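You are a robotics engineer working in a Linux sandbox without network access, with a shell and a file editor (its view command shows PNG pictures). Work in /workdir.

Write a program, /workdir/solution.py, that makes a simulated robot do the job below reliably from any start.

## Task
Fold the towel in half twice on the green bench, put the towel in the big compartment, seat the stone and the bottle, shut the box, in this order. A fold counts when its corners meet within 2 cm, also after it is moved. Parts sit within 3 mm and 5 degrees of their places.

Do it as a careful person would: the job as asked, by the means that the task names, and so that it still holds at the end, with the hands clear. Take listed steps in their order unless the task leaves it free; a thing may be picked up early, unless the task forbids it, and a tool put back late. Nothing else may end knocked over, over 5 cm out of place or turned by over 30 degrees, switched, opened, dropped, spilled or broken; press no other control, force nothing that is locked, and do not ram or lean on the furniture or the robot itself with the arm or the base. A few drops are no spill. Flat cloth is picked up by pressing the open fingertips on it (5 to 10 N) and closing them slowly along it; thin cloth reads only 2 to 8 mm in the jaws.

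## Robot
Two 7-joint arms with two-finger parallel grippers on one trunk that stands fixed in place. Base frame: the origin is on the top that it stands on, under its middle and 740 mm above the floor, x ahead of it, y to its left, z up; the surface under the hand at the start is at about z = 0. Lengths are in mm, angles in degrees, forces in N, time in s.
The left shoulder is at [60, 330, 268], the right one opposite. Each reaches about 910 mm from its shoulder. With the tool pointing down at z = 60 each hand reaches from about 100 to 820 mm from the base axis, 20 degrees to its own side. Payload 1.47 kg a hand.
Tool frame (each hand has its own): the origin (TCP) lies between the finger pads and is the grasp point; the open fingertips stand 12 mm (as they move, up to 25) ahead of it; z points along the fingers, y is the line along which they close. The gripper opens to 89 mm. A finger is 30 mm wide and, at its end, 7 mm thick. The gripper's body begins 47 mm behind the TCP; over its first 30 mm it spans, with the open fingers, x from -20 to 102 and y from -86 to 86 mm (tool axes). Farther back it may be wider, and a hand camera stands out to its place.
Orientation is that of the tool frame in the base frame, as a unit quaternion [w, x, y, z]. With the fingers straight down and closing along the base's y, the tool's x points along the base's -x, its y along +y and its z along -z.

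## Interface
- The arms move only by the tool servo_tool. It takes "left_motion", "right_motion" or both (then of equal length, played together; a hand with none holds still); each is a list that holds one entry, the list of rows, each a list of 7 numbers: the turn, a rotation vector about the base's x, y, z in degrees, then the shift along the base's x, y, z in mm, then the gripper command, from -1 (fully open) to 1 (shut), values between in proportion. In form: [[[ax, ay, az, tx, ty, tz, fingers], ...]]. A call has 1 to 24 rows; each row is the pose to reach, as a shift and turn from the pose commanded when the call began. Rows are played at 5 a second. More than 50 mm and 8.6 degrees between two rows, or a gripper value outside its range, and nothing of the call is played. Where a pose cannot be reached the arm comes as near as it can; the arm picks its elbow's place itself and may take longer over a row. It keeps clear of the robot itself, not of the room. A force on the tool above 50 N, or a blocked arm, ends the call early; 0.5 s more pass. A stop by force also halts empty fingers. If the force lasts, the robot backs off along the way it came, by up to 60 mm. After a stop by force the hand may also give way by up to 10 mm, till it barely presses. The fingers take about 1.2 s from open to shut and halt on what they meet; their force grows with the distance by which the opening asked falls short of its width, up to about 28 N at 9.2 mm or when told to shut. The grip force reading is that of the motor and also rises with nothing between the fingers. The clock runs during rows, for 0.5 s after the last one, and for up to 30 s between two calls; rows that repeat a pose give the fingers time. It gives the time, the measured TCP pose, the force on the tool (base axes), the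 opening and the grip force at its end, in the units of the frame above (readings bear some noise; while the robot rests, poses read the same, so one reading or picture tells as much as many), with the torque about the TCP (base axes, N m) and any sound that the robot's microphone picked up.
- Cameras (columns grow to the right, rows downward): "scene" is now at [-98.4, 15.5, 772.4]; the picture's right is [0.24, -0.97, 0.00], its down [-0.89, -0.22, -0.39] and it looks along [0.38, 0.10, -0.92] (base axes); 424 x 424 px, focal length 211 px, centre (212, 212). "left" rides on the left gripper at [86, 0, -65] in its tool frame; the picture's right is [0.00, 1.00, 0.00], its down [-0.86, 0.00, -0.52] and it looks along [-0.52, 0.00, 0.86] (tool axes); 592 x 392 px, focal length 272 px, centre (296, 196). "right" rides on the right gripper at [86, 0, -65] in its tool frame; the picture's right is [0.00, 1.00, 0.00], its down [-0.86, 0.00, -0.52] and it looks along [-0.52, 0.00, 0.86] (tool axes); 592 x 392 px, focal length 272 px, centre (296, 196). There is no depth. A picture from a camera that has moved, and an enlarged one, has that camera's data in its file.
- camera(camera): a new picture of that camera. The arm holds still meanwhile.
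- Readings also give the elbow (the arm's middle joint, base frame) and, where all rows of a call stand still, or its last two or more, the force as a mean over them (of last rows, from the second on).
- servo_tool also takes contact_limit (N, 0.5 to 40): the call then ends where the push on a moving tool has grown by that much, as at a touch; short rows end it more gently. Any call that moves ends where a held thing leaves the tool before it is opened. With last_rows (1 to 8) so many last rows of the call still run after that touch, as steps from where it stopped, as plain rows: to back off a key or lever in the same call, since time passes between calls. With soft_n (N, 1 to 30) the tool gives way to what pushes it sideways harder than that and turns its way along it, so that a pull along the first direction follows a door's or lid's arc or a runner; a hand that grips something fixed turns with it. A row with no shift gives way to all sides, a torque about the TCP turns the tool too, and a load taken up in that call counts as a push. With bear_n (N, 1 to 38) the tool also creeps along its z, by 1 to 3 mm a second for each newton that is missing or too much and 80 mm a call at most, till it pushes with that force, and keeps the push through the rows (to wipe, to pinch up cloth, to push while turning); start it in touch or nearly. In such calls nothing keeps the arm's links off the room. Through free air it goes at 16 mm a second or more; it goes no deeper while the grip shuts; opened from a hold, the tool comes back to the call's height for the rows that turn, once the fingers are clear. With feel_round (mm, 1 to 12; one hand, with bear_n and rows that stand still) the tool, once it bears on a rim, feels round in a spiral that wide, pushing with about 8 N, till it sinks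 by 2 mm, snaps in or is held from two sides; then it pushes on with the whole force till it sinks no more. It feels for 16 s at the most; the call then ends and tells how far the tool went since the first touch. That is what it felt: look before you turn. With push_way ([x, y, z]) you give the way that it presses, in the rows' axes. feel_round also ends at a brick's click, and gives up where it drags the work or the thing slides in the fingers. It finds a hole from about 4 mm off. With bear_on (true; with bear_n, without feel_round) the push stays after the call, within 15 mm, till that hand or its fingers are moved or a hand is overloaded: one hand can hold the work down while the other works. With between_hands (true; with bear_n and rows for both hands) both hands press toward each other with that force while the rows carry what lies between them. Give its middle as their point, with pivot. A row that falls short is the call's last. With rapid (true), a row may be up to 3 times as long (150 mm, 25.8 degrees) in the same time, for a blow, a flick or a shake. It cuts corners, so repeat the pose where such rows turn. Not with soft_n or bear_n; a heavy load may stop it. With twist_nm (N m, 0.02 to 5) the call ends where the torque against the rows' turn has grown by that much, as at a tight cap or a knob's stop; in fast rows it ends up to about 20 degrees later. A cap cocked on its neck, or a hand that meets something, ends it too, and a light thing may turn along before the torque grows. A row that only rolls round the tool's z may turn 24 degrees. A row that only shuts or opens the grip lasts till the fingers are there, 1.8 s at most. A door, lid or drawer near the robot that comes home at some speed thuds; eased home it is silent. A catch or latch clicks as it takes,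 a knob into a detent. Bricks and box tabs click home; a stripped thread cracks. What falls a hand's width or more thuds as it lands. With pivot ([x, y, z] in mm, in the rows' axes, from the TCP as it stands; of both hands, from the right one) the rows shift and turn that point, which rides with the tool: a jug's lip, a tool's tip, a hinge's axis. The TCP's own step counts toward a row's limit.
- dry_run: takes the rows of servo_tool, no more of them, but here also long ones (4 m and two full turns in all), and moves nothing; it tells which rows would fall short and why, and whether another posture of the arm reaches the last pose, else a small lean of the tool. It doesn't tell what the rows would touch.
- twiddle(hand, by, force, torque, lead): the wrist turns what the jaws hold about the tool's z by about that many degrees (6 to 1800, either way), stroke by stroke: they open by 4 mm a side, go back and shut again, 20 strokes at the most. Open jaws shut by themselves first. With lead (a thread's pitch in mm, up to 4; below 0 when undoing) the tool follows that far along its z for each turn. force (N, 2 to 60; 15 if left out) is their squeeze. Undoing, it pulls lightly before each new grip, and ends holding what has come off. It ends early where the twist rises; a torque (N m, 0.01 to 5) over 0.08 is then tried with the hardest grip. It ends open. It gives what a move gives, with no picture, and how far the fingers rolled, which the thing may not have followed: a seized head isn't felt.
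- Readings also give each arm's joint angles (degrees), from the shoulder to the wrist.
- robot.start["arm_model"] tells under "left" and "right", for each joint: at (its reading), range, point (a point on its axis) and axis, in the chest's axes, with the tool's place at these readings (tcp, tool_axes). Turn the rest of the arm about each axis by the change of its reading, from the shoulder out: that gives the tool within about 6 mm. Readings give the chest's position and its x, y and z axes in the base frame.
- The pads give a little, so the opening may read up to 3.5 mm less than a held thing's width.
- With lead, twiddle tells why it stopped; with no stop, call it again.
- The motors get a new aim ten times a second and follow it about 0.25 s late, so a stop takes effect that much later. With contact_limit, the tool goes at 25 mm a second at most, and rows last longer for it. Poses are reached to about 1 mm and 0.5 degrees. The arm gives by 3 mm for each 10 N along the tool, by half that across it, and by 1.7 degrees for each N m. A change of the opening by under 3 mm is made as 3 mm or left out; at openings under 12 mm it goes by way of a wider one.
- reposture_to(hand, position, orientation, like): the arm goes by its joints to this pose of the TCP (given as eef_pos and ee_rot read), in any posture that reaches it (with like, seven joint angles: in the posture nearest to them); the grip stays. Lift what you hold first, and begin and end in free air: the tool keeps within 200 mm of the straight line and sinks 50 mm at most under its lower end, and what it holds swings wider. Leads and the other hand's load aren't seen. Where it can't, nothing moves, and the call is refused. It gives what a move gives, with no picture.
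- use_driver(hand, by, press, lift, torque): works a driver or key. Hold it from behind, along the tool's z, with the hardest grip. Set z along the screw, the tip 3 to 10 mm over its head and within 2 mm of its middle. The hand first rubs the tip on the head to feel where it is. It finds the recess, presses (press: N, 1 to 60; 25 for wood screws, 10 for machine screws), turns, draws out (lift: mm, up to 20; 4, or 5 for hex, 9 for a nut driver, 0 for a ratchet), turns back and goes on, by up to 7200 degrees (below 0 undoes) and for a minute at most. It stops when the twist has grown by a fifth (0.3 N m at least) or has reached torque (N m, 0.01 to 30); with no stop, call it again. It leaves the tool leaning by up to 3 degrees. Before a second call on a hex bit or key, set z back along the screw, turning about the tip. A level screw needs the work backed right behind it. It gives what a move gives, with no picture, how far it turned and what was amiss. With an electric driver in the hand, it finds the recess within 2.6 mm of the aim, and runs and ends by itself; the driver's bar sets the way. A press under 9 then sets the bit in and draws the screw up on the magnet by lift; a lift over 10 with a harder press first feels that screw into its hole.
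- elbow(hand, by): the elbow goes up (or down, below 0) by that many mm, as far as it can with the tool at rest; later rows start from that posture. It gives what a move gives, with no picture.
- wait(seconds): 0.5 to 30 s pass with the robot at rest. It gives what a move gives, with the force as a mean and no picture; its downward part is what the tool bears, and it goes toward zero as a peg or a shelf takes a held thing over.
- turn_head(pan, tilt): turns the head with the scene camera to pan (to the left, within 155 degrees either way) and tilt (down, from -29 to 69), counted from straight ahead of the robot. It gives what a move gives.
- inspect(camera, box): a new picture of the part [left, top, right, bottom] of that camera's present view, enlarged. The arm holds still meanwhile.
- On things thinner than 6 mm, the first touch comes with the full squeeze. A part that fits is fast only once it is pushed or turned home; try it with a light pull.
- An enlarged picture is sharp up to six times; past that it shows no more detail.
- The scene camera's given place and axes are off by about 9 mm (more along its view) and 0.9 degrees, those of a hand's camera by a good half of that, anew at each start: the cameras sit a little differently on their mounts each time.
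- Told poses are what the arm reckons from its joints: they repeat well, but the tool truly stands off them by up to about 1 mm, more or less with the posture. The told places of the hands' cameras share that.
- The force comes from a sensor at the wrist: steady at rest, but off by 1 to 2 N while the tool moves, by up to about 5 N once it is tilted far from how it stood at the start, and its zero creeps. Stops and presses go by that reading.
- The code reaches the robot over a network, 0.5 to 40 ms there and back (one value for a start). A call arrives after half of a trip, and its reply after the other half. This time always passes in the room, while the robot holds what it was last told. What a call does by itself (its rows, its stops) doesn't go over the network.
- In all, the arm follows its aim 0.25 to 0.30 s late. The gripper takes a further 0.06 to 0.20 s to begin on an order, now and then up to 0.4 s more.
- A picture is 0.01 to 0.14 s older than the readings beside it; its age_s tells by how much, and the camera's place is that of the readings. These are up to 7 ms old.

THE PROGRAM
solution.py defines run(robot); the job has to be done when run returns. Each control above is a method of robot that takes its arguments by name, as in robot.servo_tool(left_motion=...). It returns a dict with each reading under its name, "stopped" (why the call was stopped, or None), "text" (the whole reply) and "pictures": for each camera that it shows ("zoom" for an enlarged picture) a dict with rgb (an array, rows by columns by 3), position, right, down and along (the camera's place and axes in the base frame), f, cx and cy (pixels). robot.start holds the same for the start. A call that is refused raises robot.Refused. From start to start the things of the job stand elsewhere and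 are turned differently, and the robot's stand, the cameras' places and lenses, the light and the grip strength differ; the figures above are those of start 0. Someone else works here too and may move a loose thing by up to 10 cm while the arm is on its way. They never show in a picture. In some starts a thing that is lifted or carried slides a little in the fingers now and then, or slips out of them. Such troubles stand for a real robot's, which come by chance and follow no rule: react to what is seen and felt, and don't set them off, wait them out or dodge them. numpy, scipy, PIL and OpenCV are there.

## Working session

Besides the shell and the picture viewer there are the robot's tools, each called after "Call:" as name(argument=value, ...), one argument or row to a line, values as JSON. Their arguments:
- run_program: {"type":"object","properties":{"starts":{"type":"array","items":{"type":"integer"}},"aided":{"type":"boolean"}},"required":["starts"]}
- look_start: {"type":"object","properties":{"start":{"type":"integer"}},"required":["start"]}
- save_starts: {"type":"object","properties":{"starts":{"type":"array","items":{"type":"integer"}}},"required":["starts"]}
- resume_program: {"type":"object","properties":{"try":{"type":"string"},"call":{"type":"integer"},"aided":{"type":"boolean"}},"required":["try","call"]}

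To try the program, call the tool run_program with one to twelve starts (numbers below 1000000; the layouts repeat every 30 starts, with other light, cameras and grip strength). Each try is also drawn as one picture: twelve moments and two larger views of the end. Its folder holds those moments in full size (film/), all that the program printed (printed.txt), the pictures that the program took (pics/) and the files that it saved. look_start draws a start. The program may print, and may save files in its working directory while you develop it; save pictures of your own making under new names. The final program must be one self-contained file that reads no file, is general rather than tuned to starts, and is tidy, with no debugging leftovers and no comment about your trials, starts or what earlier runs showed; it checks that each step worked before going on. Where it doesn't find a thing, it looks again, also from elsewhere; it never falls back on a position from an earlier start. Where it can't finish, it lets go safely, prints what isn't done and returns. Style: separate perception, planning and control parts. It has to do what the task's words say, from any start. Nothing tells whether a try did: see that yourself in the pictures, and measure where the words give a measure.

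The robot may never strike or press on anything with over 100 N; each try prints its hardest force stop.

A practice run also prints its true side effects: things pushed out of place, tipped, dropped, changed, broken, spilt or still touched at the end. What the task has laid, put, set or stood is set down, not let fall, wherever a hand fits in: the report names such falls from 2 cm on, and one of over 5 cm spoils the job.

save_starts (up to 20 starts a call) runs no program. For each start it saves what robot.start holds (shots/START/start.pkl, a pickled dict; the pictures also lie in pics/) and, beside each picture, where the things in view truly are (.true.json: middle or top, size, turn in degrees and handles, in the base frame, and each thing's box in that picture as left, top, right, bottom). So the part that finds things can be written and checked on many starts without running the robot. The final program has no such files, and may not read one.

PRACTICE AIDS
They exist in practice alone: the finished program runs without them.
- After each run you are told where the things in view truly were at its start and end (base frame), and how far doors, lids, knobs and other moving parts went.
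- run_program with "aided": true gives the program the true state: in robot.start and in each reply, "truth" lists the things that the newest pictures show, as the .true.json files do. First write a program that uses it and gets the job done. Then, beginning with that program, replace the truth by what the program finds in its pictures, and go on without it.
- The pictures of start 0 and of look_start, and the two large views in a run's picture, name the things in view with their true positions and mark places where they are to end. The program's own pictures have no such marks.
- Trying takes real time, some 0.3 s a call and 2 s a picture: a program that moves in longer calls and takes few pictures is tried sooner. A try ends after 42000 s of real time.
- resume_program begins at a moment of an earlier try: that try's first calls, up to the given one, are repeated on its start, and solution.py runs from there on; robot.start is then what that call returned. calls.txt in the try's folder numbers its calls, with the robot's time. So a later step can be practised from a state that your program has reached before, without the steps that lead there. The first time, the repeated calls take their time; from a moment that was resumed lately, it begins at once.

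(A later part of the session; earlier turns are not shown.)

```bash
cd /workdir && cat src/j_folder.py
```

```text
class Folder:
    """Handles the towel. `stroke` is the last one that laid it down, at the frame `station`; that is None once its folds are spoilt."""

    FOUR_LAYERS, TIP_REACHES = (3.65, 8.0), np.array([(14.5, 14.5), (18.5, 9.0), (9.0, 18.5)])
    JAMS = {"flip": 8.4, "stow": 9.5}

    def __init__(self, place, packer):
        self.place, self.arms, self.eyes, self.packer = place, place.arms, place.eyes, packer
        self.planner = StrokePlanner(place.room, place.things["box"])
        self.stance = self.state = self.stroke = self.station = self.middle = None
        self.failed_bites, self.shifts_made = [], 0

    @property
    def hands(self):
        return [jaw.hand for jaw in self.stance]

    @property
    def joints(self):
        return {hand: self.arms.joints(hand) for hand in self.hands}

    @property
    def holding(self):
        return [self.arms.holds_cloth(hand) for hand in self.hands]

    @property
    def loose(self):
        return {name: thing.prism for name, thing in self.place.things.items() if name in SEATS}

    def _check_grip(self):
        if not all(self.holding):
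            raise Trouble("the towel is not in the fingers")

    def _see(self, hand):
        return Towel([self.eyes.look(hand)], self.place.bench)

    def _play(self, states, openings=None, **options):
        openings = [self.arms.opening[self.hands[0]]] * len(states) if openings is None else openings
        paths = {jaw.hand: [jaw.pose(state[index], max(opening, 3.0)) for state, opening in zip(states, openings)]
                 for index, jaw in enumerate(self.stance)}
        touched = self.arms.play(paths, dict.fromkeys(paths, openings), lenient=True, **options)
        self.state = states[-1].copy()
        return touched

    def _glide(self, states, step, settle=0, **options):
        return self._play([*glide([self.state, *states], step), *[states[-1]] * settle], **options)

    def _at_height(self, height):
        return np.c_[self.state[:, :3], np.full(len(self.state), height), self.state[:, 4]]

    def _tip_height(self):
        return self.arms.pose(self.hands[0]).outward([0, 0, tip_length(0.0)])[2]

    def _choose(self, holds):
        """The best course for one of the holds, with the loose things taken out of its way."""
        place = self.place
        covered = [name for name, prism in self.loose.items() if place.towel.depth_inside(prism.centre) > 0]
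        spots = self.failed_bites + [self.loose[name].centre for name in covered] * 3
        holds = [replace(hold, cost=hold.cost + 25 * sum(norm(bite[:2] - spot) < 35 for bite in hold.bites for spot in spots))
                 for hold in holds]
        for course in self.planner.courses(holds, place.towel, self.loose, self.shifts_made):
            approach = plan_approach(course, place.room.without(*SEATS))
            if approach is not None:
                for name in SEATS:
                    if name not in covered:
                        self._clear(name, course)
                return course, approach
        raise Trouble("the hands do not get at the towel")

    def _clear(self, name, course):
        place = self.place
        berth = BERTH[name] if course.stroke.kind in ("spread", "pinch") else BERTH[name] / 4
        for _ in range(6):
            if name not in place.things or course.sweeps(place.towel, place.things[name].prism.lattice(15)).min() > berth:
                return
            with contextlib.suppress(Trouble):
                place.measure(name)
                self.packer.put_aside(name, lambda thing: plan_parking(thing, course, place.towel, place.room))

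    def _touch(self, frames, rub, floor=0.0):
        """Brings the fingertips down on the cloth. Returns the force and the moment on the hand just before."""
        self._glide([rub.state(frames, rub.first, floor + 44.0)], 20.0, settle=3)
        idle = self.arms.load(self.hands[0])
        self._glide([rub.state(frames, rub.first, floor + 4.0)], 6.0, contact_limit=6.0)
        if (self.arms.pose(self.hands[0]).point - self.stance[0].pose(self.state[0], rub.first).point)[2] > 14:
            raise Trouble("the fingers met something under the towel")
        return idle

    def _level(self, frames, rub, idle):
        """Tilts a jaw till both of its fingers press. Returns the rub with that tilt."""
        for _ in range(4):
            self._play([rub.state(frames, rub.first, 2.0)] * 4, bear_n=rub.force)
            force, moment = self.arms.load(self.hands[0]) - idle
            moment = moment + np.cross(tip_length(rub.first) * UP, force)
            on_heel = moment[:2] @ left_of(direction(frames[0, 2])) / max(force[2], 2.0) / (rub.first / 2 + 3.5)
            note("level", rub.trim, on_heel, force[2])
            if abs(on_heel) < 0.4:
                break
            rub = replace(rub, trim=rub.trim - np.degrees(0.6 * np.clip(on_heel, -1.2, 1.2) / (rub.first + 7)))
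        return rub

    def _rub(self, frames, rub, floor=0.0):
        self._play([rub.state(frames, opening, floor + 4.0) for opening in rub.openings], rub.openings, bear_n=rub.force)

    def _hover(self, frame, rub, height):
        self._glide([rub.state(frame[None], rub.first, height)], 30.0)
        self._play([self.state], [rub.first])

    def _wipe(self, frame, rub, floor=0.0):
        """Pins the cloth with one finger and strokes it flat with the other."""
        self._hover(frame, rub, 70.0)
        self._touch(frame[None], rub, floor + 2.0)
        self._rub(frame[None], rub, floor + 2.0)
        self._glide([self._at_height(90.0)], 20.0)

    def _feel(self, frame, floor):
        """Pats a spot with the shut fingertips. Returns how far over the height `floor` they come to rest."""
        over = PAT.state(frame[None], 0.0, floor + 24.0)
        height = max(self.state[0, 3], over[0, 3])
        self._glide([self._at_height(height), PAT.state(frame[None], 0.0, height), over], 20.0, settle=2)
        self._glide([self._at_height(floor + 4.0)], 6.0, contact_limit=4.0)
        self._play([self._at_height(self._tip_height())] * 7, bear_n=PAT.force)
        felt = self._tip_height() - floor
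        note("FEEL", floor, felt); _S["feel"] = felt
        self._glide([over], 20.0)
        return felt

    def _find_stack(self, stroke, guess, floor):
        """Looks at the four tips from over the cloth. Returns the stack's frame."""
        self._hover(placed(guess, 0.0, 75.0 * stroke.side * (self.stance[0].side != stroke.side)), PAT, 95.0)
        towel = Towel([self.eyes.look(self.hands[0])], self.place.bench, floor + 3.0, "box" if floor else "bench")
        return placed(towel.square_corner(*stroke.tips(towel.aligned(guess))), 0.0, 0.0, -45 * stroke.side)

    def _check_tips(self, stroke, stack, floor, leeway=0.0):
        """Feels whether all four layers reach to the stack's corner."""
        spots = (placed(stack, ahead - 7.0, stroke.side * (aside - 15.0)) for ahead, aside in self.TIP_REACHES + leeway)
        tw("tips", stack)
        meet = any(self.FOUR_LAYERS[0] + leeway / 20 < self._feel(spot, floor) < self.FOUR_LAYERS[1] for spot in spots)
        self._glide([self._at_height(90.0)], 20.0)
        peek2("felt", self); hfelt(stack)
        if not meet:
            self.station = None
            raise Trouble("the corners of the towel do not meet")

    def _aim_stow(self, course):
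        """Checks both folds before the stack is taken up. Returns the frames for the bite."""
        stroke, guess = course.stroke, stack_at(course.carry[0][0], course.stroke)
        stack = self._find_stack(stroke, guess, 0.0)
        if norm(stack - guess) > 12:
            raise Trouble("the towel is not where it was")
        bare = max((placed(stack, ahead, aside * stroke.side) for ahead, aside in ((-16, 0), (-16, 30), (10, -26), (35, -26))),
                   key=lambda frame: min(self.planner.room.clearance(frame[:2]), 30.0))
        self._check_tips(stroke, stack, self._feel(bare, 0.0), leeway=2.5)
        bite = stroke.frames(stack, STACK_BITE[0])[0]
        self._hover(bite, BITES["stow"], 75.0)
        return placed(bite, np.median(self._see(self.hands[0]).edge(bite, (-15, 15))[:, 0]) + STACK_BITE[0])[None]

    def _aim_pinch(self, course):
        """Looks at the corner from just over it. Returns the frames for the pinch."""
        bite, way = course.carry[0][0, :3], course.stroke.side
        tip = placed(bite, -PINCH_ROOM, -way * PINCH_INSET, 45 * way)
        corner = self._see(self.hands[0]).corner_near(tip[:2], tip[2], 15.0, 0.1)
        if corner is None:
            raise Trouble("the towel is not where it was")
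        frame = next(hold.bites[0] for hold in pinching_holds(corner.frame, corner.spread) if hold.stroke == course.stroke)
        tw(f"pinch {corner.point - tip[:2]} {corner.spread:.0f} {wrap(frame[2] - bite[2]):.0f}", frame)
        return np.r_[frame[:2], bite[2] + wrap(frame[2] - bite[2])][None]

    def _take_hold(self, course, approach):
        arms, place, rub, (jaw,) = self.arms, self.place, BITES[course.stroke.kind], course.stance
        place.rest(other(jaw.hand))
        place.rise(jaw.hand)
        arms.grip({jaw.hand: rub.first})
        place.go(jaw.hand, approach)
        self.stance, self.state = course.stance, course.carry[0] + [0, 0, 0, 75.0, 0]
        arms.move({jaw.hand: jaw.pose(self.state[0], rub.first)}, step=20.0, settle=1)
        aim = {"pinch": self._aim_pinch, "stow": self._aim_stow}.get(course.stroke.kind)
        frames = aim(course) if aim else course.carry[0][:, :3]
        idle = self._touch(frames, rub)
        if not place.towel.is_seen_by(self.eyes.look(jaw.hand)):
            raise Trouble("the towel is not where it was")
        if course.stroke is not SHIFT:
            self._bite(course.stroke.kind, frames, self._level(frames, rub, idle) if course.stroke.kind in self.JAMS else rub)

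    def _bite(self, kind, frames, rub):
        """Rubs the cloth up between the fingers, and flat again if one layer jams them so that the others would slip."""
        self._rub(frames, rub)
        self._play([self.state] * 3)
        width = self.arms.width(self.hands[0])
        peek2("bitten", self); tw("bitten", frames[0])
        note("bitten", [(width, self.arms.reply[self.hands[0] + "_gripper_force"])])
        self._check_grip()
        if width > 20:
            raise Trouble("the fingers hold more than cloth")
        if width > self.JAMS.get(kind, 20) and len(self.failed_bites) < 3:
            self._play([rub.state(frames, opening) for opening in rub.openings[::-1]], rub.openings[::-1], bear_n=rub.force / 2)
            raise Trouble("the towel is jammed between the fingers")

    def _slide(self, course):
        """Slides the towel over the bench."""
        start = course.carry[0][0, :3]
        self._play([self._at_height(2.0)] * 3, bear_n=6.0)
        self._glide(course.lay, 12.0, settle=1, bear_n=6.0)
        self.middle = moved(np.r_[self.place.towel.prism.centre, 0.0], start, course.station)[:2]
        self.station = None if self.station is None else moved(self.station, start, course.station)
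        self.shifts_made += 1

    def _release(self, stroke):
        """Opens the jaws, rising so that a tilted one does not dig in, and lifts them off."""
        (opening, back, up), parts = stroke.release, np.linspace(0, 1, 11)[1:]
        rises = np.abs(np.sin(np.radians(self.state[0, 4]))) * opening / 2 * parts + up * parts ** 1.7
        self._play([np.c_[placed(self.state, -back * part), self.state[:, 3:] + (rise, 0.0)] for part, rise in zip(parts, rises)], opening * parts)
        self._glide([self._at_height(85.0)], 15.0)

    def _lift(self, course):
        """Lifts what was bitten; lays it back if a layer of the halved towel stays behind."""
        if course.stroke.kind == "flip":
            bite, way = course.carry[0][0, :3], course.carry[1:12]
            self._glide(way, 32.0, settle=2)
            patch = Rect(bite[:2], bite[2], (16.0, 16.0)).lattice(4)
            behind = share_of(self.eyes.look(self.hands[0]), "towel", at_height(patch, 1.0))
            tw(f"peeled {behind:.2f}", bite)
            if behind > 0.5:
                self._glide(way[::-1], 24.0)
                self._play([BITES["flip"].state(bite[None], opening, 10.0) for opening in range(0, 56, 11)], range(0, 56, 11))
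                raise Trouble("a layer of the towel stayed behind")
        else:
            self.station = None
        self._glide(course.carry[12 if course.stroke.kind == "flip" else 1:], 32.0, settle=2)

    def _spread(self, course):
        """Draws the hanging towel out over the bench."""
        self._glide(course.lay, 20.0, settle=1)
        self._check_grip()
        self._release(SPREAD)
        return SPREAD, course.station

    def _aim_halving(self, station):
        """The station that suits the corners on the bench, or None unless the hands' cameras show both lying flat."""
        sights = [self._see(hand) for hand in self.hands]
        corners = [next(filter(None, (towel.corner_near(tips[:2], tips[2], 80.0, 0.4) for towel in towels)), None)
                   for tips, towels in zip(HALVE.tips(station), (sights, sights[::-1]))]
        note("resting", [c and (Rect(station[:2], station[2], (0, 0)).inward(c.point), round(c.spread), round(c.merit, 2)) for c in corners]); tw("resting", station)
        if None in corners or abs(norm(corners[0].point - corners[1].point) - TOWEL_SIDE) > 12:
            return None
        left, right = (corner.point for corner in corners)
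        return np.r_[(left + right) / 2, station[2] + wrap(heading(left_of(right - left)) - station[2])]

    def _stretch(self):
        """Moves the hands apart till the hem between them is taut. Returns how far apart they are then."""
        apart, tensions = at_height(unit(self.state[:, :2] - self.state[::-1, :2]), 0.0), []
        for _ in range(16):
            self._play([self.state + np.c_[1.25 * apart, np.zeros((2, 2))]] * 3)
            tensions.append(-np.mean([self.arms.force(hand) @ way for hand, way in zip(self.hands, apart)]))
            if tensions[-1] - min(tensions[-4:]) > 1.0:
                break
        note("SPAN", norm(self.state[0, :2] - self.state[1, :2]), np.round(tensions, 1))
        return norm(self.state[0, :2] - self.state[1, :2]) - 2.0

    def _spread_from_air(self, hand, top):
        """Draws out on the bench a towel that hangs from a hand near `top`."""
        course = self.planner.spreading(hand, top, self.loose)
        if course is None:
            raise Trouble("there is no room to lay the towel down")
        self.place.steer(hand, course.stance[0].pose(course.carry[0][0]))
        self.stance, self.state = course.stance, course.carry[0]
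        self._lift(course)
        return self._spread(course)

    def _halve(self, pinch):
        """Lays the lower half on the bench and the held corners on its corners."""
        unfurler = Unfurler(self.place, pinch.meeting)
        try:
            depth = unfurler.unfurl()
        except Trouble:
            return self._spread_from_air(unfurler.give_up(), pinch.meeting.top)
        return self._halve2(pinch.sequel, pinch.meeting.runner, depth)

    def _halve2(self, course, runner, depth):
        stash(self, course, depth)
        self.stance, self.state = course.stance, course.carry[0]
        self.arms.move({jaw.hand: jaw.pose(state) for jaw, state in zip(self.stance, self.state)}, step=20.0, settle=2, lenient=True)
        inset = TOWEL_SIDE - HOLDER_GRIP[1] - self._stretch()
        grips = [(depth, inset) if hand == runner else HOLDER_GRIP for hand in self.hands]
        states = halving_states(course, course.station, grips)
        self._glide([spanned(state, norm(states[0][0, :2] - states[0][1, :2])) for state in course.carry[1:-1]] + states[:1], 28.0, settle=5)
        peek2("hang", self)
        for tries_left in (2, 1, 0):
            self._glide(states[1:SIGHTING + 1], 22.0, settle=1)
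            self._check_grip()
            peek2("lay", self)
            station = self._aim_halving(course.station)
            if station is not None or not tries_left:
                break
            self._glide([states[2], states[1] + [0, 0, 0, 40, 0]], 28.0, settle=5)
        station = course.station if station is None else station
        for key, step in ((5, 18.0), (6, 16.0), (7, 10.0)):
            self._glide([halving_states(course, station, grips)[key]], step, settle=1)
            self._check_grip()
            better = self._aim_halving(station) if key == 5 else None
            station = station if better is None else better
        peek2("down", self); tw("down", station)
        self._play([self.state] * 4, [5.0, 10.0, 14.0, 14.0])
        self._glide([np.c_[placed(self.state, -22.0), self.state[:, 3:] + (2.0, 0.0)]], 6.0)
        self._glide([self._at_height(70.0)], 15.0)
        peek2("off", self); tw("halved", station)
        return HALVE, station

    def _flip(self, course):
        """Lays the held end on the other one, as far from its tips as it was bitten, and wipes it flat."""
        stroke, hand = course.stroke, self.hands[0]
        self._check_grip()
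        end = np.r_[self._see(hand).square_corner(*stroke.tips(course.station))[:2], course.station[2]]
        short, (_, height, tilt) = (course.carry[0][0, :2] - course.station[:2]) @ direction(end[2]) + 29.0, stroke.way[-1]
        self._glide([stroke.state(placed(end, 0.0, -3.0 * stroke.side), -short - back, height + up, tilt) for back, up in ((15, 28), (0, 0))], 14.0, settle=1)
        self._check_grip()
        peek2("landed", self); tw("landed", end)
        self._release(stroke)
        peek2("released", self); tw("released", end)
        self._wipe(placed(end, -85.0, 45.0 * stroke.side), WIPES["flip"])
        peek2("flipped", self); tw("wiped", end)
        return stroke, placed(end, -stroke.length)

    def _stow(self, course):
        """Lays the stack in the box, draws it to its place, wipes it flat and checks its corners."""
        stroke, station = course.stroke, course.station
        self._check_grip()
        peek2("carried", self); tw("carried", self.state[0])
        self._glide(course.lay, 16.0, settle=1)
        self._release(stroke)
        stack = self._find_stack(stroke, station, BOX_FLOOR)
        peek2("loosed", self); tw("loosed", station)
        if norm(stack - station) > 45:
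            raise Trouble("the towel did not come down flat")
        self._wipe(placed(np.r_[stack[:2], station[2]], 83.0, 45.0 * stroke.side), WIPES["stow"], BOX_FLOOR)
        stack = self._find_stack(stroke, station, BOX_FLOOR)
        ledge = placed(station, 12.0, -29.5 * stroke.side)
        top = self.planner.box.height if self.planner.box.distance(ledge) > -BOX_WALL else INSERT_TOP
        self._check_tips(stroke, stack, BOX_FLOOR + self._feel(ledge, top))
        return stroke, station

    def let_go(self):
        """Opens the fingers close over whatever is under them and takes the hands up."""
        arms = self.arms
        if not self.stance:
            return
        hands, self.stance = [hand for hand in HANDS if hand in self.hands or arms.holds_cloth(hand)], None
        for hand in hands:
            if arms.holds_cloth(hand) and arms.aim[hand].point[2] > 60:
                with contextlib.suppress(Trouble):
                    arms.move({hand: arms.aim[hand].at(50.0)}, step=10.0, lenient=True, contact_limit=6.0)
        if min(arms.opening[hand] for hand in hands) < 30:
            arms.grip(dict.fromkeys(hands, 56.0), rows=4)
        middle = np.mean([arms.aim[hand].point for hand in hands], axis=0)
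        with contextlib.suppress(Trouble):
            arms.move({hand: arms.aim[hand].shifted(max(100 - middle[2], 1.0) * UP) for hand in hands}, step=20.0, lenient=True)
            arms.move({hand: arms.aim[hand].shifted(25 * UP + 20 * unit(arms.aim[hand].point - middle)) for hand in hands}, lenient=True)

    @property
    def stowed(self):
        return self.station is not None and self.stroke.kind == "stow"

    def check_inside(self):
        """Looks whether all of the towel lies in the compartment."""
        place = self.place
        compartment = compartment_of(place.measure("box"))
        towel = Towel([place.look_at(at_height(compartment.centre, 20.0))], place.bench, BOX_FLOOR + 5.0)
        note("INSIDE", compartment.distance(towel.outline).max(), towel.area)
        if compartment.distance(towel.outline).max() > 10:
            self.station = None

    def find_holds(self):
        """Looks at the towel. Returns the holds that take it further: to the next fold if the last one is good."""
        place, kind = self.place, self.stroke and self.stroke.kind
        near, self.middle = self.middle, None
        towel = place.find_towel(near)
        if towel.overlaps(place.things["box"].prism):
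            place.look_round(place.things["box"])
            self.planner = StrokePlanner(place.room, place.things["box"])
            return plucking_holds(towel)
        holds = folded_holds(towel, self.stroke, self.station) if self.station is not None and kind in ("halve", "flip") else []
        return holds or (plucking_holds(towel) if kind == "flip" else unfolding_holds(towel))

    def make(self, holds):
        """Makes the stroke of the best of these holds, or slides the towel to where it can be made."""
        course, approach = self._choose(holds)
        note("COURSE", course.stroke, course.stance, course.cost, course.carry[0][:, :3].round().tolist(), course.station)
        self.failed_bites += list(course.carry[0][:, :2])
        try:
            self._take_hold(course, approach)
            if course.stroke is SHIFT:
                self._slide(course)
            else:
                self._lift(course)
                self.stroke, self.station = {"pinch": self._halve, "flip": self._flip, "stow": self._stow, "spread": self._spread}[course.stroke.kind](course)
                self.middle, self.shifts_made = self.stroke.middle(self.station), 0
            self.failed_bites = []
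        finally:
            self.let_go()
```

```bash
cd /workdir && sed -n 288,418p src/g_strokes.py
```

```text
    return [replace(hold, bites=[placed(bite, np.median(towel.edge(bite, (-15, 15))[:, 0]) + BITE_DEPTH) for bite in hold.bites]) for hold in holds]


def arm_margin(hand, joints, room, opening):
    """How far a working arm is from its limits and from the room."""
    tool = arm_chain(hand, joints)[2]
    prisms = [prism for prism in (*room.prisms.values(), *FEET[:2], *FEET[4:]) if (tool.point[..., 2] < prism.height + 100).any()]
    points = gripper_points(opening)
    from_shoulder = (norm(arm_spheres(hand, joints) - SHOULDER[other(hand)]) - SPHERE_RADII).min(-1)
    return np.min([3 * (joint_slack(joints) - 3), reach_slack(joints) - 3, room_gap(hand, joints, room.walls) - 13,
                   3 * things_gap(tool, points, prisms), things_gap(tool, points, FEET[2:4]) - 21,
                   np.nan_to_num(from_shoulder - 148), 2 * np.nan_to_num(80 - np.abs(joints[..., 4]))], axis=0)


def pair_margin(joints):
    """How far the working arms are from each other, or the one from the resting other."""
    gap = arms_gap({**{hand: resting_posture(hand) for hand in HANDS}, **joints})
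    return 5 * (gap - 4) if len(joints) == 2 else 2 * (gap - 33)


def poise(stance, frames, height, tilts, room, opening=3.0):
    """Tilts each jaw at its frames so as to give its arm most room. Returns the states, the margins and the windings.

    A winding counts the full turns by which a wrist differs from its jaw's facing; it cannot change on the way.
    """
    frames = np.array(frames)
    states = np.concatenate([frames, np.broadcast_to([height, 0.0], frames.shape[:2] + (2,))], -1)
    joints, margins = np.full(frames.shape[:2] + (7,), np.nan), np.full(frames.shape[:2], -99.0)
    for (index, jaw), tilt in itertools.product(enumerate(stance), tilts):
        tight = np.flatnonzero((margins[index] < 25) & (margins[:index] > 0).all(0))
        trial = upright_posture(jaw.hand, jaw.pose(np.c_[states[index, tight, :4], np.full(len(tight), tilt)], opening))
        tight, trial = tight[np.isfinite(trial[:, 0])], trial[np.isfinite(trial[:, 0])]
        margin = arm_margin(jaw.hand, trial, room, opening)
        better = margin > margins[index, tight] + 4
        states[index, tight[better], 4] = tilt
        joints[index, tight[better]], margins[index, tight[better]] = trial[better], margin[better]
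    margin = np.minimum(margins.min(0), pair_margin({jaw.hand: postures for jaw, postures in zip(stance, joints)}))
    return states, margin, windings(stance, states, joints)


def windings(stance, states, joints):
    turns = [(posture[..., 0] - posture[..., 6] - state[..., 2] + 90 * jaw.side + 180) / 360
             for jaw, state, posture in zip(stance, states, joints)]
    return np.nan_to_num(np.round(turns)).astype(int)


def tightness(margin):
    """The cost of working with so little room."""
    return np.where(margin > 0, 100 / (np.clip(margin, 0, 40) + 4), np.inf)


def glide(states, step):
    """Closely spaced states of the jaws through the given ones; two jaws turn about their middle."""
    rows = []
    for start, goal in zip(states, states[1:]):
        turned = (goal - start)[:, 2].mean()
        middles = start[:, :2].mean(0), goal[:, :2].mean(0)
        spokes = start[:, :2] - middles[0], (goal[:, :2] - middles[1]) @ turn(2, turned)[:2, :2]
        length = norm((goal - start)[:, [0, 1, 3]].mean(0)) + abs(np.radians(turned)) * norm(spokes).max() + norm(spokes[1] - spokes[0]).max()
        for part in np.linspace(0, 1, int(max(length / step, norm((goal - start)[:, [2, 4]]).max() / 7)) + 2)[1:]:
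            state = start + (goal - start) * part
            state[:, :2] = state[:, :2].mean(0) + (spokes[0] + (spokes[1] - spokes[0]) * part) @ turn(2, -turned * part)[:2, :2]
            rows.append(state)
    return np.array(rows)


def way_margin(stance, joints, states, room, opening=3.0):
    """The least margin of the arms as they follow the jaws through these states."""
    rows = glide(states, 45.0)
    postures = {jaw.hand: follow(jaw.hand, joints[jaw.hand], jaw.pose(rows[:, index], opening)) for index, jaw in enumerate(stance)}
    return min([pair_margin(postures).min()] + [arm_margin(hand, postures[hand], room, opening).min() for hand in postures])


def postures_at(stance, state):
    return {jaw.hand: upright_posture(jaw.hand, jaw.pose(own)) for jaw, own in zip(stance, state)}


@dataclass
class Course:
    """A planned stroke: the jaws' states from the bite till they hang at the station, and from there till they let go.

    A pinch ends at a `meeting` of the hands, from which the course `sequel` goes on.
    """
    stroke: Stroke
    stance: tuple
    station: np.ndarray
    carry: list
    lay: list
    cost: float
    meeting: Meeting = None
    sequel: "Course" = None

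    def sweeps(self, towel, points):
        """How far points lie from the part of the bench that the towel and the jaws pass over."""
        spots = [towel.outline, self.stance[0].pose(self.carry[0][0]).outward(gripper_points(56.0))[:36, :2]]
        sheet, ring = [placed(self.station, *corner)[:2] for corner in self.stroke.sheet.corners()], direction(np.arange(0, 360, 45))
        if self.stroke.kind == "flip":
            spots.append(self.stance[0].pose(self.lay[-1][0]).outward(gripper_points(FULL_OPENING))[:42, :2])
        elif self.stroke.kind == "stow":
            spots.append(stack_at(self.carry[0][0], self.stroke)[:2] + 50 * ring)
        elif self.stroke is SHIFT:
            spots += [moved(at_height(point, 0.0), self.carry[0][0, :3], glide(self.carry + self.lay, 40.0)[:, 0, :3])[:, :2]
                      for point in towel.outline[::20]]
        elif self.stroke is SPREAD:
            spots += [self.carry[-2][0, :2] + 45 * ring, sheet]
        elif self.stroke is HALVE:
            spots = [sheet]
        elif self.meeting:
            spots.append(self.meeting.top[:2] + 40 * ring)
        hull = cv2.convexHull(np.concatenate(spots).astype(np.float32))[:, 0]
        normals = -left_of(unit(np.roll(hull, -1, 0) - hull))
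        gaps = (points @ normals.T - (hull * normals).sum(1)).max(-1)
        return np.minimum(gaps, self.sequel.sweeps(towel, points)) if self.sequel else gaps


def spanned(state, span):
    """The state of two jaws with them that far apart."""
    middle = state[:, :2].mean(0)
    return np.c_[middle + unit(state[:, :2] - middle) * span / 2, state[:, 2:]]


def halving_states(course, station, grips):
    """The jaws' states on the way of a halving, for fingertips that hold at (depth, inset) from their corners."""
    states = []
    for key, planned, slope in zip(HALVE.way, [course.carry[-1], *course.lay], (90, 90, 100, 135, 95, 55, 25, 0)):
        keys = [key + (depth - 12.0) * direction(-slope) for depth, _ in grips]
        states.append(np.array([(*placed(station, along, side * (HALF_SIDE - inset)), height, own[4])
                                for (along, height), (_, inset), side, own in zip(keys, grips, (1, -1), planned)]))
    return states
```

```bash
cd /workdir && cat dev/e76.py && cat src/k_job.py && cat dev/tail.py dev/hooks.py dev/cloth.py dev/nop.py
```

```text
import os
START = int(os.getcwd().split('start')[-1].split('/')[0]); LIMIT = 1500; OVER = 32.
def edge_frames(f):
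    t = _S['truth']['green bench']; n = left_of(direction(t['yaw'])); n = n * np.sign(n @ f.place.wall[1])
    return np.array([np.r_[np.array(t['top'][:2]) + n * 345 + left_of(n) * a, heading(-n)] for a in range(-590, 591, 10)])
def scoop_state(E, s, z, o, T): return np.r_[placed(E, s + o / 2 * np.cos(np.radians(T))), z + o / 2 * np.sin(np.radians(T)), T][None]
def arrive(f, jaw, state, o):
    f.let_go(); p = f.place; p.rest(other(jaw.hand)); p.rise(jaw.hand); f.arms.grip({jaw.hand: o})
    p.travel(jaw.hand, jaw.pose(state[0] + [0, 0, 0, 10, 0], o)); f.stance, f.state = (jaw,), state; f.arms.move({jaw.hand: jaw.pose(state[0], o)}, step=20., settle=1)
def to_edge(f, S, side, g, T, length=150.):
    P = f.planner; room = f.place.room.without('towel'); E = edge_frames(f); best = None
    free = np.min([room.clearance(placed(E, a, b)[:, :2]) for a in np.arange(40, max(length, 250), 30) for b in (-78, -40, 0, 40, 78)], axis=0)
    for jaw in [Jaw(h, s) for h in HANDS for s in (1, -1)]:
        L = placed(E, 0., side * (g - 75))
        c = P._passing((jaw,), [(placed(L, a), h, t, o) for a, h, t, o in ((-20, 60, T, 60.), (12, 0, T, 60.), (60, 200, 0, 3.), (100, 0, 0, 3.))]) + tightness(free) + norm(E[:, :2] - S[:2]) / 100 + 3 * (jaw.side == side)
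        if best is None or c.min() < best[0]: best = c.min(), jaw, E[c.argmin()]
    c, jaw, e = best
    if not np.isfinite(c): return None
    M = placed(S, 92., 75. * side); G = placed(e, 92. - OVER); G[2] = M[2] + wrap(G[2] - M[2]); V = placed(G, 60.)
    opts = [(P._passing((j,), [((fr + [0, 0, t])[None], 0., 0., 80.) for fr in (M, (M + V) / 2, V, G)])[0] + abs(abs(t) - 90) / 50, j, t) for j in [Jaw(h, s) for h in HANDS for s in (1, -1)] for t in (0, 45, -45, 90)]
    c2, j, t = min(opts, key=lambda o: o[0]); note('EDGE', c, jaw, e, c2, j, t, M, G)
    if not np.isfinite(c2): return None
    st = [np.r_[fr + [0, 0, t], 2., 0.][None] for fr in (M, V, G)]; rub = Rub(80., 80., 0., 0., 8.)
    arrive(f, j, st[0] + [0, 0, 0, 75, 0], 80.); f._touch(st[0][:, :3], rub); f._play([st[0]] * 3, bear_n=6.); f._glide(st[1:], 12., settle=2, bear_n=6.)
    f._glide([f._at_height(80.)], 20.); peek2('pushed', f); L = placed(e, 0., side * (g - 75)); tw('pushed', placed(e, 0., -75. * side))
    return jaw, L
def scoop(f, jaw, L, T):
    o = 64. if T > 40 else 76.
    arrive(f, jaw, scoop_state(L, -44, 60, o, T), o)
    f._glide([scoop_state(L, *k, o, T) for k in ((-44, -6), (-28, -23))], 12., settle=1, contact_limit=5.); peek2('low', f)
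    f._glide([scoop_state(L, *k, o, T) for k in ((-8, -23), (-6, 3))], 6., settle=1); peek2('raised', f)
    ops = np.r_[np.linspace(o, 0, 9), 0, 0]; f._play([scoop_state(L, -6, 3, x, T) for x in ops], ops); f._play([f.state] * 2)
    note('bitten', [(f.arms.width(jaw.hand), 0)]); peek2('bitten', f); tw('bitten', L); f._check_grip()
def edge_stow(f, hold):
    side = hold.stroke.side; S = stack_at(hold.bites[0], hold.stroke); HIST.append('E')
    for k in range(4):
        useB = (START // 2 + k // 2) % 2; g = (45., 62.)[(START + k) % 2]
        if useB != (k > 0 and wasB): S, side = placed(S, 0., 0., 90. * side), -side
        wasB = useB
        for T in (45., 35.)[START % 3 == 0:]:
            got = to_edge(f, S, side, g, T)
            if got: break
        else: raise TimeoutError
        jaw, L = got; scoop(f, jaw, L, T)
        K = lambda a, h, t=0.: np.r_[placed(L, a), h, t][None]
        f._glide([K(5, 60, 30), K(45, 130, 10), K(90, 190)], 20., settle=2); peek2('carried', f); tw('carried', L)
        f._glide([K(70 + a, h) for a, h in ((165, 190), (162, 122), (115, 98), (70, 62), (38, 28), (28, 9))], 16., settle=1); peek2('laid', f)
        f._play([f.state] * 4, [8., 13., 17., 17.]); f._glide([K(70, 11)], 6.); f._glide([f._at_height(70.)], 15.)
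        stroke = Stroke('stow', (side * g,), 150.); guess = placed(L, 70., -side * g); S = f._find_stack(stroke, guess, 0.)
        peek2('loosed', f); D = tw('loosed', guess); HIST.append(f"{'AB'[useB]}{g:.0f}t{T:.0f}={D[5]}")
        if D[5] > 70: break
    raise TimeoutError
_make2 = Folder.make
def _make3(f, holds):
    if holds[0].stroke.kind != 'stow': return _make2(f, holds)
    try: edge_stow(f, holds[0])
    except Trouble: raise TimeoutError
Folder.make = _make3


# ======================================================================================
# The job
# ======================================================================================

def pack_towel(place, packer):
    folder = Folder(place, packer)
    for _ in range(48):
        persist(lambda: folder.make(folder.find_holds()), 8)
        if folder.stowed:
            place.towel = None
            persist(folder.check_inside, 3)
        if folder.stowed:
            return
    raise Trouble("its folds did not come out neat")


def run(robot):
    place = Workplace(robot)
    packer = Packer(place)
    steps = {"find the things": lambda: persist(place.survey, 3),
             "fold the towel and put it in the box": lambda: pack_towel(place, packer),
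             "seat the stone": lambda: persist(lambda: packer.seat("stone"), 12),
             "seat the bottle": lambda: persist(lambda: packer.seat("bottle"), 12),
             "shut the box": lambda: persist(lambda: packer.seat("lid"), 12)}
    for index, step in enumerate(steps.values()):
        try:
            step()
        except Trouble as trouble:
            print(f"Not done: {'; '.join(list(steps)[index:])} ({trouble}).")
            break
    with contextlib.suppress(Trouble):
        place.rest(*HANDS)
import sys, time, pickle, traceback, functools
np.set_printoptions(precision=1, suppress=True, linewidth=220)
_S = dict(t0=time.time(), truth={}, n=0, place=None, calls=0)
def note(*a):
    p = _S['place']
    with open('log.txt', 'a') as f: print(f"[{_S['calls']} {p.arms.reply['time'] if p else 0:.0f}s]", *[round(float(x), 2) if isinstance(x, (float, np.floating)) else x for x in a], file=f)
class Spy:
    def __init__(s, r): s.r = r; s.start = r.start; s.Refused = r.Refused
    def __getattr__(s, k):
        def call(**kw):
            _S['calls'] += 1
            out = getattr(s.r, k)(**kw)
            for t in out.get('truth') or []: _S['truth'][t['name']] = t
            if out['stopped'] and 'as much as' not in out['stopped']: note('STOP', k, out['stopped'].split(';')[0], *[p.arms.joints(h).round() if 0 else np.array(out[h + '_joint angles']) * JOINT_SIGNS[h] for h in HANDS if 'left the tool' not in out['stopped']])
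            for l in out['text'].split('\n'):
                if 'sound' in l or 'thud' in l or 'heard' in l or 'reach' in l: note('TEXT', l.replace('approached as far as the arm can: ', ''), *[np.array(out[h + '_joint angles']) * JOINT_SIGNS[h] for h in HANDS if 'reach' in l])
            if k in ('camera', 'inspect'):
                p = _S['place']; pic = list(out['pictures'].values())[0]; m = p.eyes.mounts[kw['camera']]
                pickle.dump(dict(pic=pic, cam=kw['camera'], mount=np.median(m, 0) if m else np.zeros(6), truth=out.get('truth'), tool={h: (p.arms.pose(h).point, p.arms.pose(h).axes, p.arms.width(h)) for h in HANDS}), open(f"v{_S['calls']:03d}.pkl", 'wb'))
                pk = _S.get('packer')
                if pk and pk.name and out.get('truth'):
                    t = [t for t in out['truth'] if t['name'] == NAMES[pk.name]]
                    if t:
                        t = t[0]; c = pk.held.pose.outward([0, 0, t['size'][2] / 2])
                        note('INHAND', pk.name, (np.array(t['centre']) - c) @ p.arms.pose(pk.hand).axes, 'yaw', 0 if pk.name == 'bottle' else wrap(t['yaw'] - pk.held.yaw, 180), 'tilt', t['tilt'], 'w', p.arms.width(pk.hand))
            return out
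        return call
NAMES = {'box': 'cleaning kit box', 'lid': 'kit box lid', 'stone': 'oilstone', 'bottle': 'dropper bottle'}
def brief(x):
    if isinstance(x, Thing): return f"{x.name}@{x.pose.point} {x.yaw:.1f}{'' if x.upright else ' lying'}"
    if isinstance(x, Carry): return f"carry {x.hand} to {x.goal.point} worth {x.worth:.0f}"
    if isinstance(x, (tuple, list)): return '(' + ','.join(brief(y) for y in x) + ')'
    if isinstance(x, (float, np.floating)): return f'{x:.2f}'
    if isinstance(x, (str, int, bool, np.bool_, np.ndarray)) or x is None: return str(x)
    return '.'
def trace(owner, name):
    f = owner[name] if isinstance(owner, dict) else getattr(owner, name)
    @functools.wraps(f)
    def g(*a, **k):
        t = time.process_time(); out = f(*a, **k); note(name, *[x for x in a if isinstance(x, str)], '->', brief(out), f'cpu {time.process_time()-t:.1f}'); return out
    owner.__setitem__(name, g) if isinstance(owner, dict) else setattr(owner, name, g)
def _init(s, *a):
    Exception.__init__(s, *a); note('TROUBLE', *a); _S.setdefault('troubles', []).append(str(a[0])[:60])
Trouble.__init__ = _init
def KK(): return np.array(_S['truth']['towel']['own_corners'], float)
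def tw(tag, frame=None):
    t = _S['truth'].get('towel')
    if t:
        K = KK(); D = np.sort(norm(K[:, None] - K)[np.triu_indices(4, 1)]).round().astype(int).tolist()
        L = K if frame is None else np.c_[Rect(frame[:2], frame[2], (0, 0)).inward(K), K[:, 2]]
        note('TOWEL', tag, 'top', int(t['top_z']), str(L.round().astype(int).tolist()).replace(' ', ''), D[1], D[5])
        return D
def keep(place, stroke=None, station=None, **more):
    pickle.dump(dict(bench=vars(place.bench), wall=place.wall, things={n: vars(t.pose) for n, t in place.things.items()}, mounts=place.eyes.mounts, opening=place.arms.opening, stroke=stroke and (vars(stroke), station), **more), open(f"s{_S['calls']:03d}.pkl", 'wb'))
def restore(robot, path):
    d = pickle.load(open('/workdir/runs/' + path, 'rb')); _S['calls'] = int(path[-7:-4])
    place = _S['place'] = Workplace(Spy(robot))
    place.bench, place.wall = Rect(**d['bench']), d['wall']
    place.things = {n: Thing(n, Pose(**p)) for n, p in d['things'].items()}
    place.eyes.mounts = d['mounts']; place.arms.opening.update(d.get('opening', {}))
    for t in robot.start.get('truth') or []: _S['truth'][t['name']] = t
    return place, d
def stash(f, course, grips): keep(f.place, stance=[vars(j) for j in course.stance], grips=grips, meeting=vars(_S['meeting']), station_=course.station); note('HALVE', course.stance, course.station, course.cost)
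FILM = []; NCOL = 7; PEEK = True
def film(im, tag):
    h, w = im.shape[:2]; im = cv2.resize((255 * (np.asarray(im)[:, (w - h) // 2:][:, :h] / 255) ** .8).astype(np.uint8), (256, 256), interpolation=cv2.INTER_AREA)
    cv2.putText(im, tag, (4, 14), 0, 0.5, (255, 255, 0)); FILM.append(im); ims = FILM + [0 * im] * (-len(FILM) % NCOL)
    cv2.imwrite('strip.png', np.vstack([np.hstack(ims[i:i + NCOL]) for i in range(0, len(ims), NCOL)])[..., ::-1]); cv2.imwrite(f'f{len(FILM):02d}_{tag.split()[0]}.png', im[..., ::-1])
def snap(hand, box, tag): film(list(_S['place'].arms.robot.inspect(camera=hand, box=box)['pictures'].values())[0]['rgb'], tag)
def scene_at(p, r, tag): film(_S['place'].eyes.enlarge('scene', p + drum(r, -r / 2, r / 2)).rgb, tag)
def peek(tag, m):
    _S['meeting'] = m
    if not PEEK: return
    arms = _S['place'].arms; h = m.holder if tag in ('taken', 'hang') else m.runner
    if tag == 'offer': snap(m.holder, [186, 110, 406, 330], tag)
    elif tag == 'ran': scene_at(arms.pose(h).point, 80, tag)
    else: snap(h, [176, 130, 416, 370], tag)
    if 'towel' in _S['truth']: t = arms.pose(h); K = KK(); i = norm(K - t.point).argmin(); note('PEEK', tag, i, t.inward(K[i]) - [0, 0, 24.5])
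def peek2(tag, f):
    if not PEEK: return
    if tag in ('hang',): f.place.overlook(); scene_at(at_height(f.state[:, :2].mean(0), f.state[0, 3] * .6), 220, 'two')
    else:
        for h in f.hands: snap(h, [100, 0, 492, 392], f'{tag} {h}')
def pick(robot, cases):
    n = robot.start['time']
    return min(cases, key=lambda c: abs(float([l for l in open('/workdir/runs/' + c[:-8] + 'calls.txt') if l.startswith(str(int(c[-7:-4])) + ' ')][0].split()[1]) - n))
def turn_no(n):
    import os
    return int(os.getcwd().split('runs/')[-1][:3]) % n
_view0 = Eyes._view
def _view1(s, *a): v = _view0(s, *a); v.call = _S['calls']; return v
Eyes._view = _view1
HIST = []; LIMIT = 2400
_w0 = Workplace.__init__
def _w1(s, robot): _w0(s, robot if isinstance(robot, Spy) else Spy(robot)); _S['place'] = s
Workplace.__init__ = _w1
def _init(s, *a): Exception.__init__(s, *a); note('TROUBLE', *a); HIST.append('!' + str(a[0]).replace('the ', '').replace('towel', 'T')[:26])
Trouble.__init__ = _init
_find0, _make0, _seat0 = Folder.find_holds, Folder.make, Packer.seat
def _find1(f):
    holds = _find0(f); stroke, station = f.stroke, f.station
    keep(f.place, stroke, station, views=[v.call for v in f.place.towel.views])
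    D = tw('seen ' + (stroke.kind if stroke else ''), None if station is None else (placed(station, stroke.length) if stroke.kind == 'flip' else station))
    if D and HIST and HIST[-1] in ('halve', 'flip'): HIST.append(D[1] if stroke is HALVE else D[5])
    if time.time() - _S['t0'] > LIMIT: raise TimeoutError
    return holds
def _make1(f, holds):
    n = f.shifts_made; _make0(f, holds); HIST.append('shift' if f.shifts_made > n else f.stroke.kind)
def _seat1(p, name): _seat0(p, name); HIST.append(name)
Folder.find_holds, Folder.make, Packer.seat = _find1, _make1, _seat1
_run0 = run
def run(robot):
    try: _run0(robot)
    except TimeoutError: pass
    except Exception: note(traceback.format_exc()); print(traceback.format_exc()[-300:])
    print(*HIST, (tw('end') or [0])[-1], round((time.time() - _S['t0']) / 60), 'min', sep='|')
def hfelt(stack):
    D = tw('felt', stack); HIST.append(f"{D[5] if D else ''}~{_S['feel']:.2f}")
def _seat2(p, name): raise TimeoutError
Packer.seat = _seat2
```

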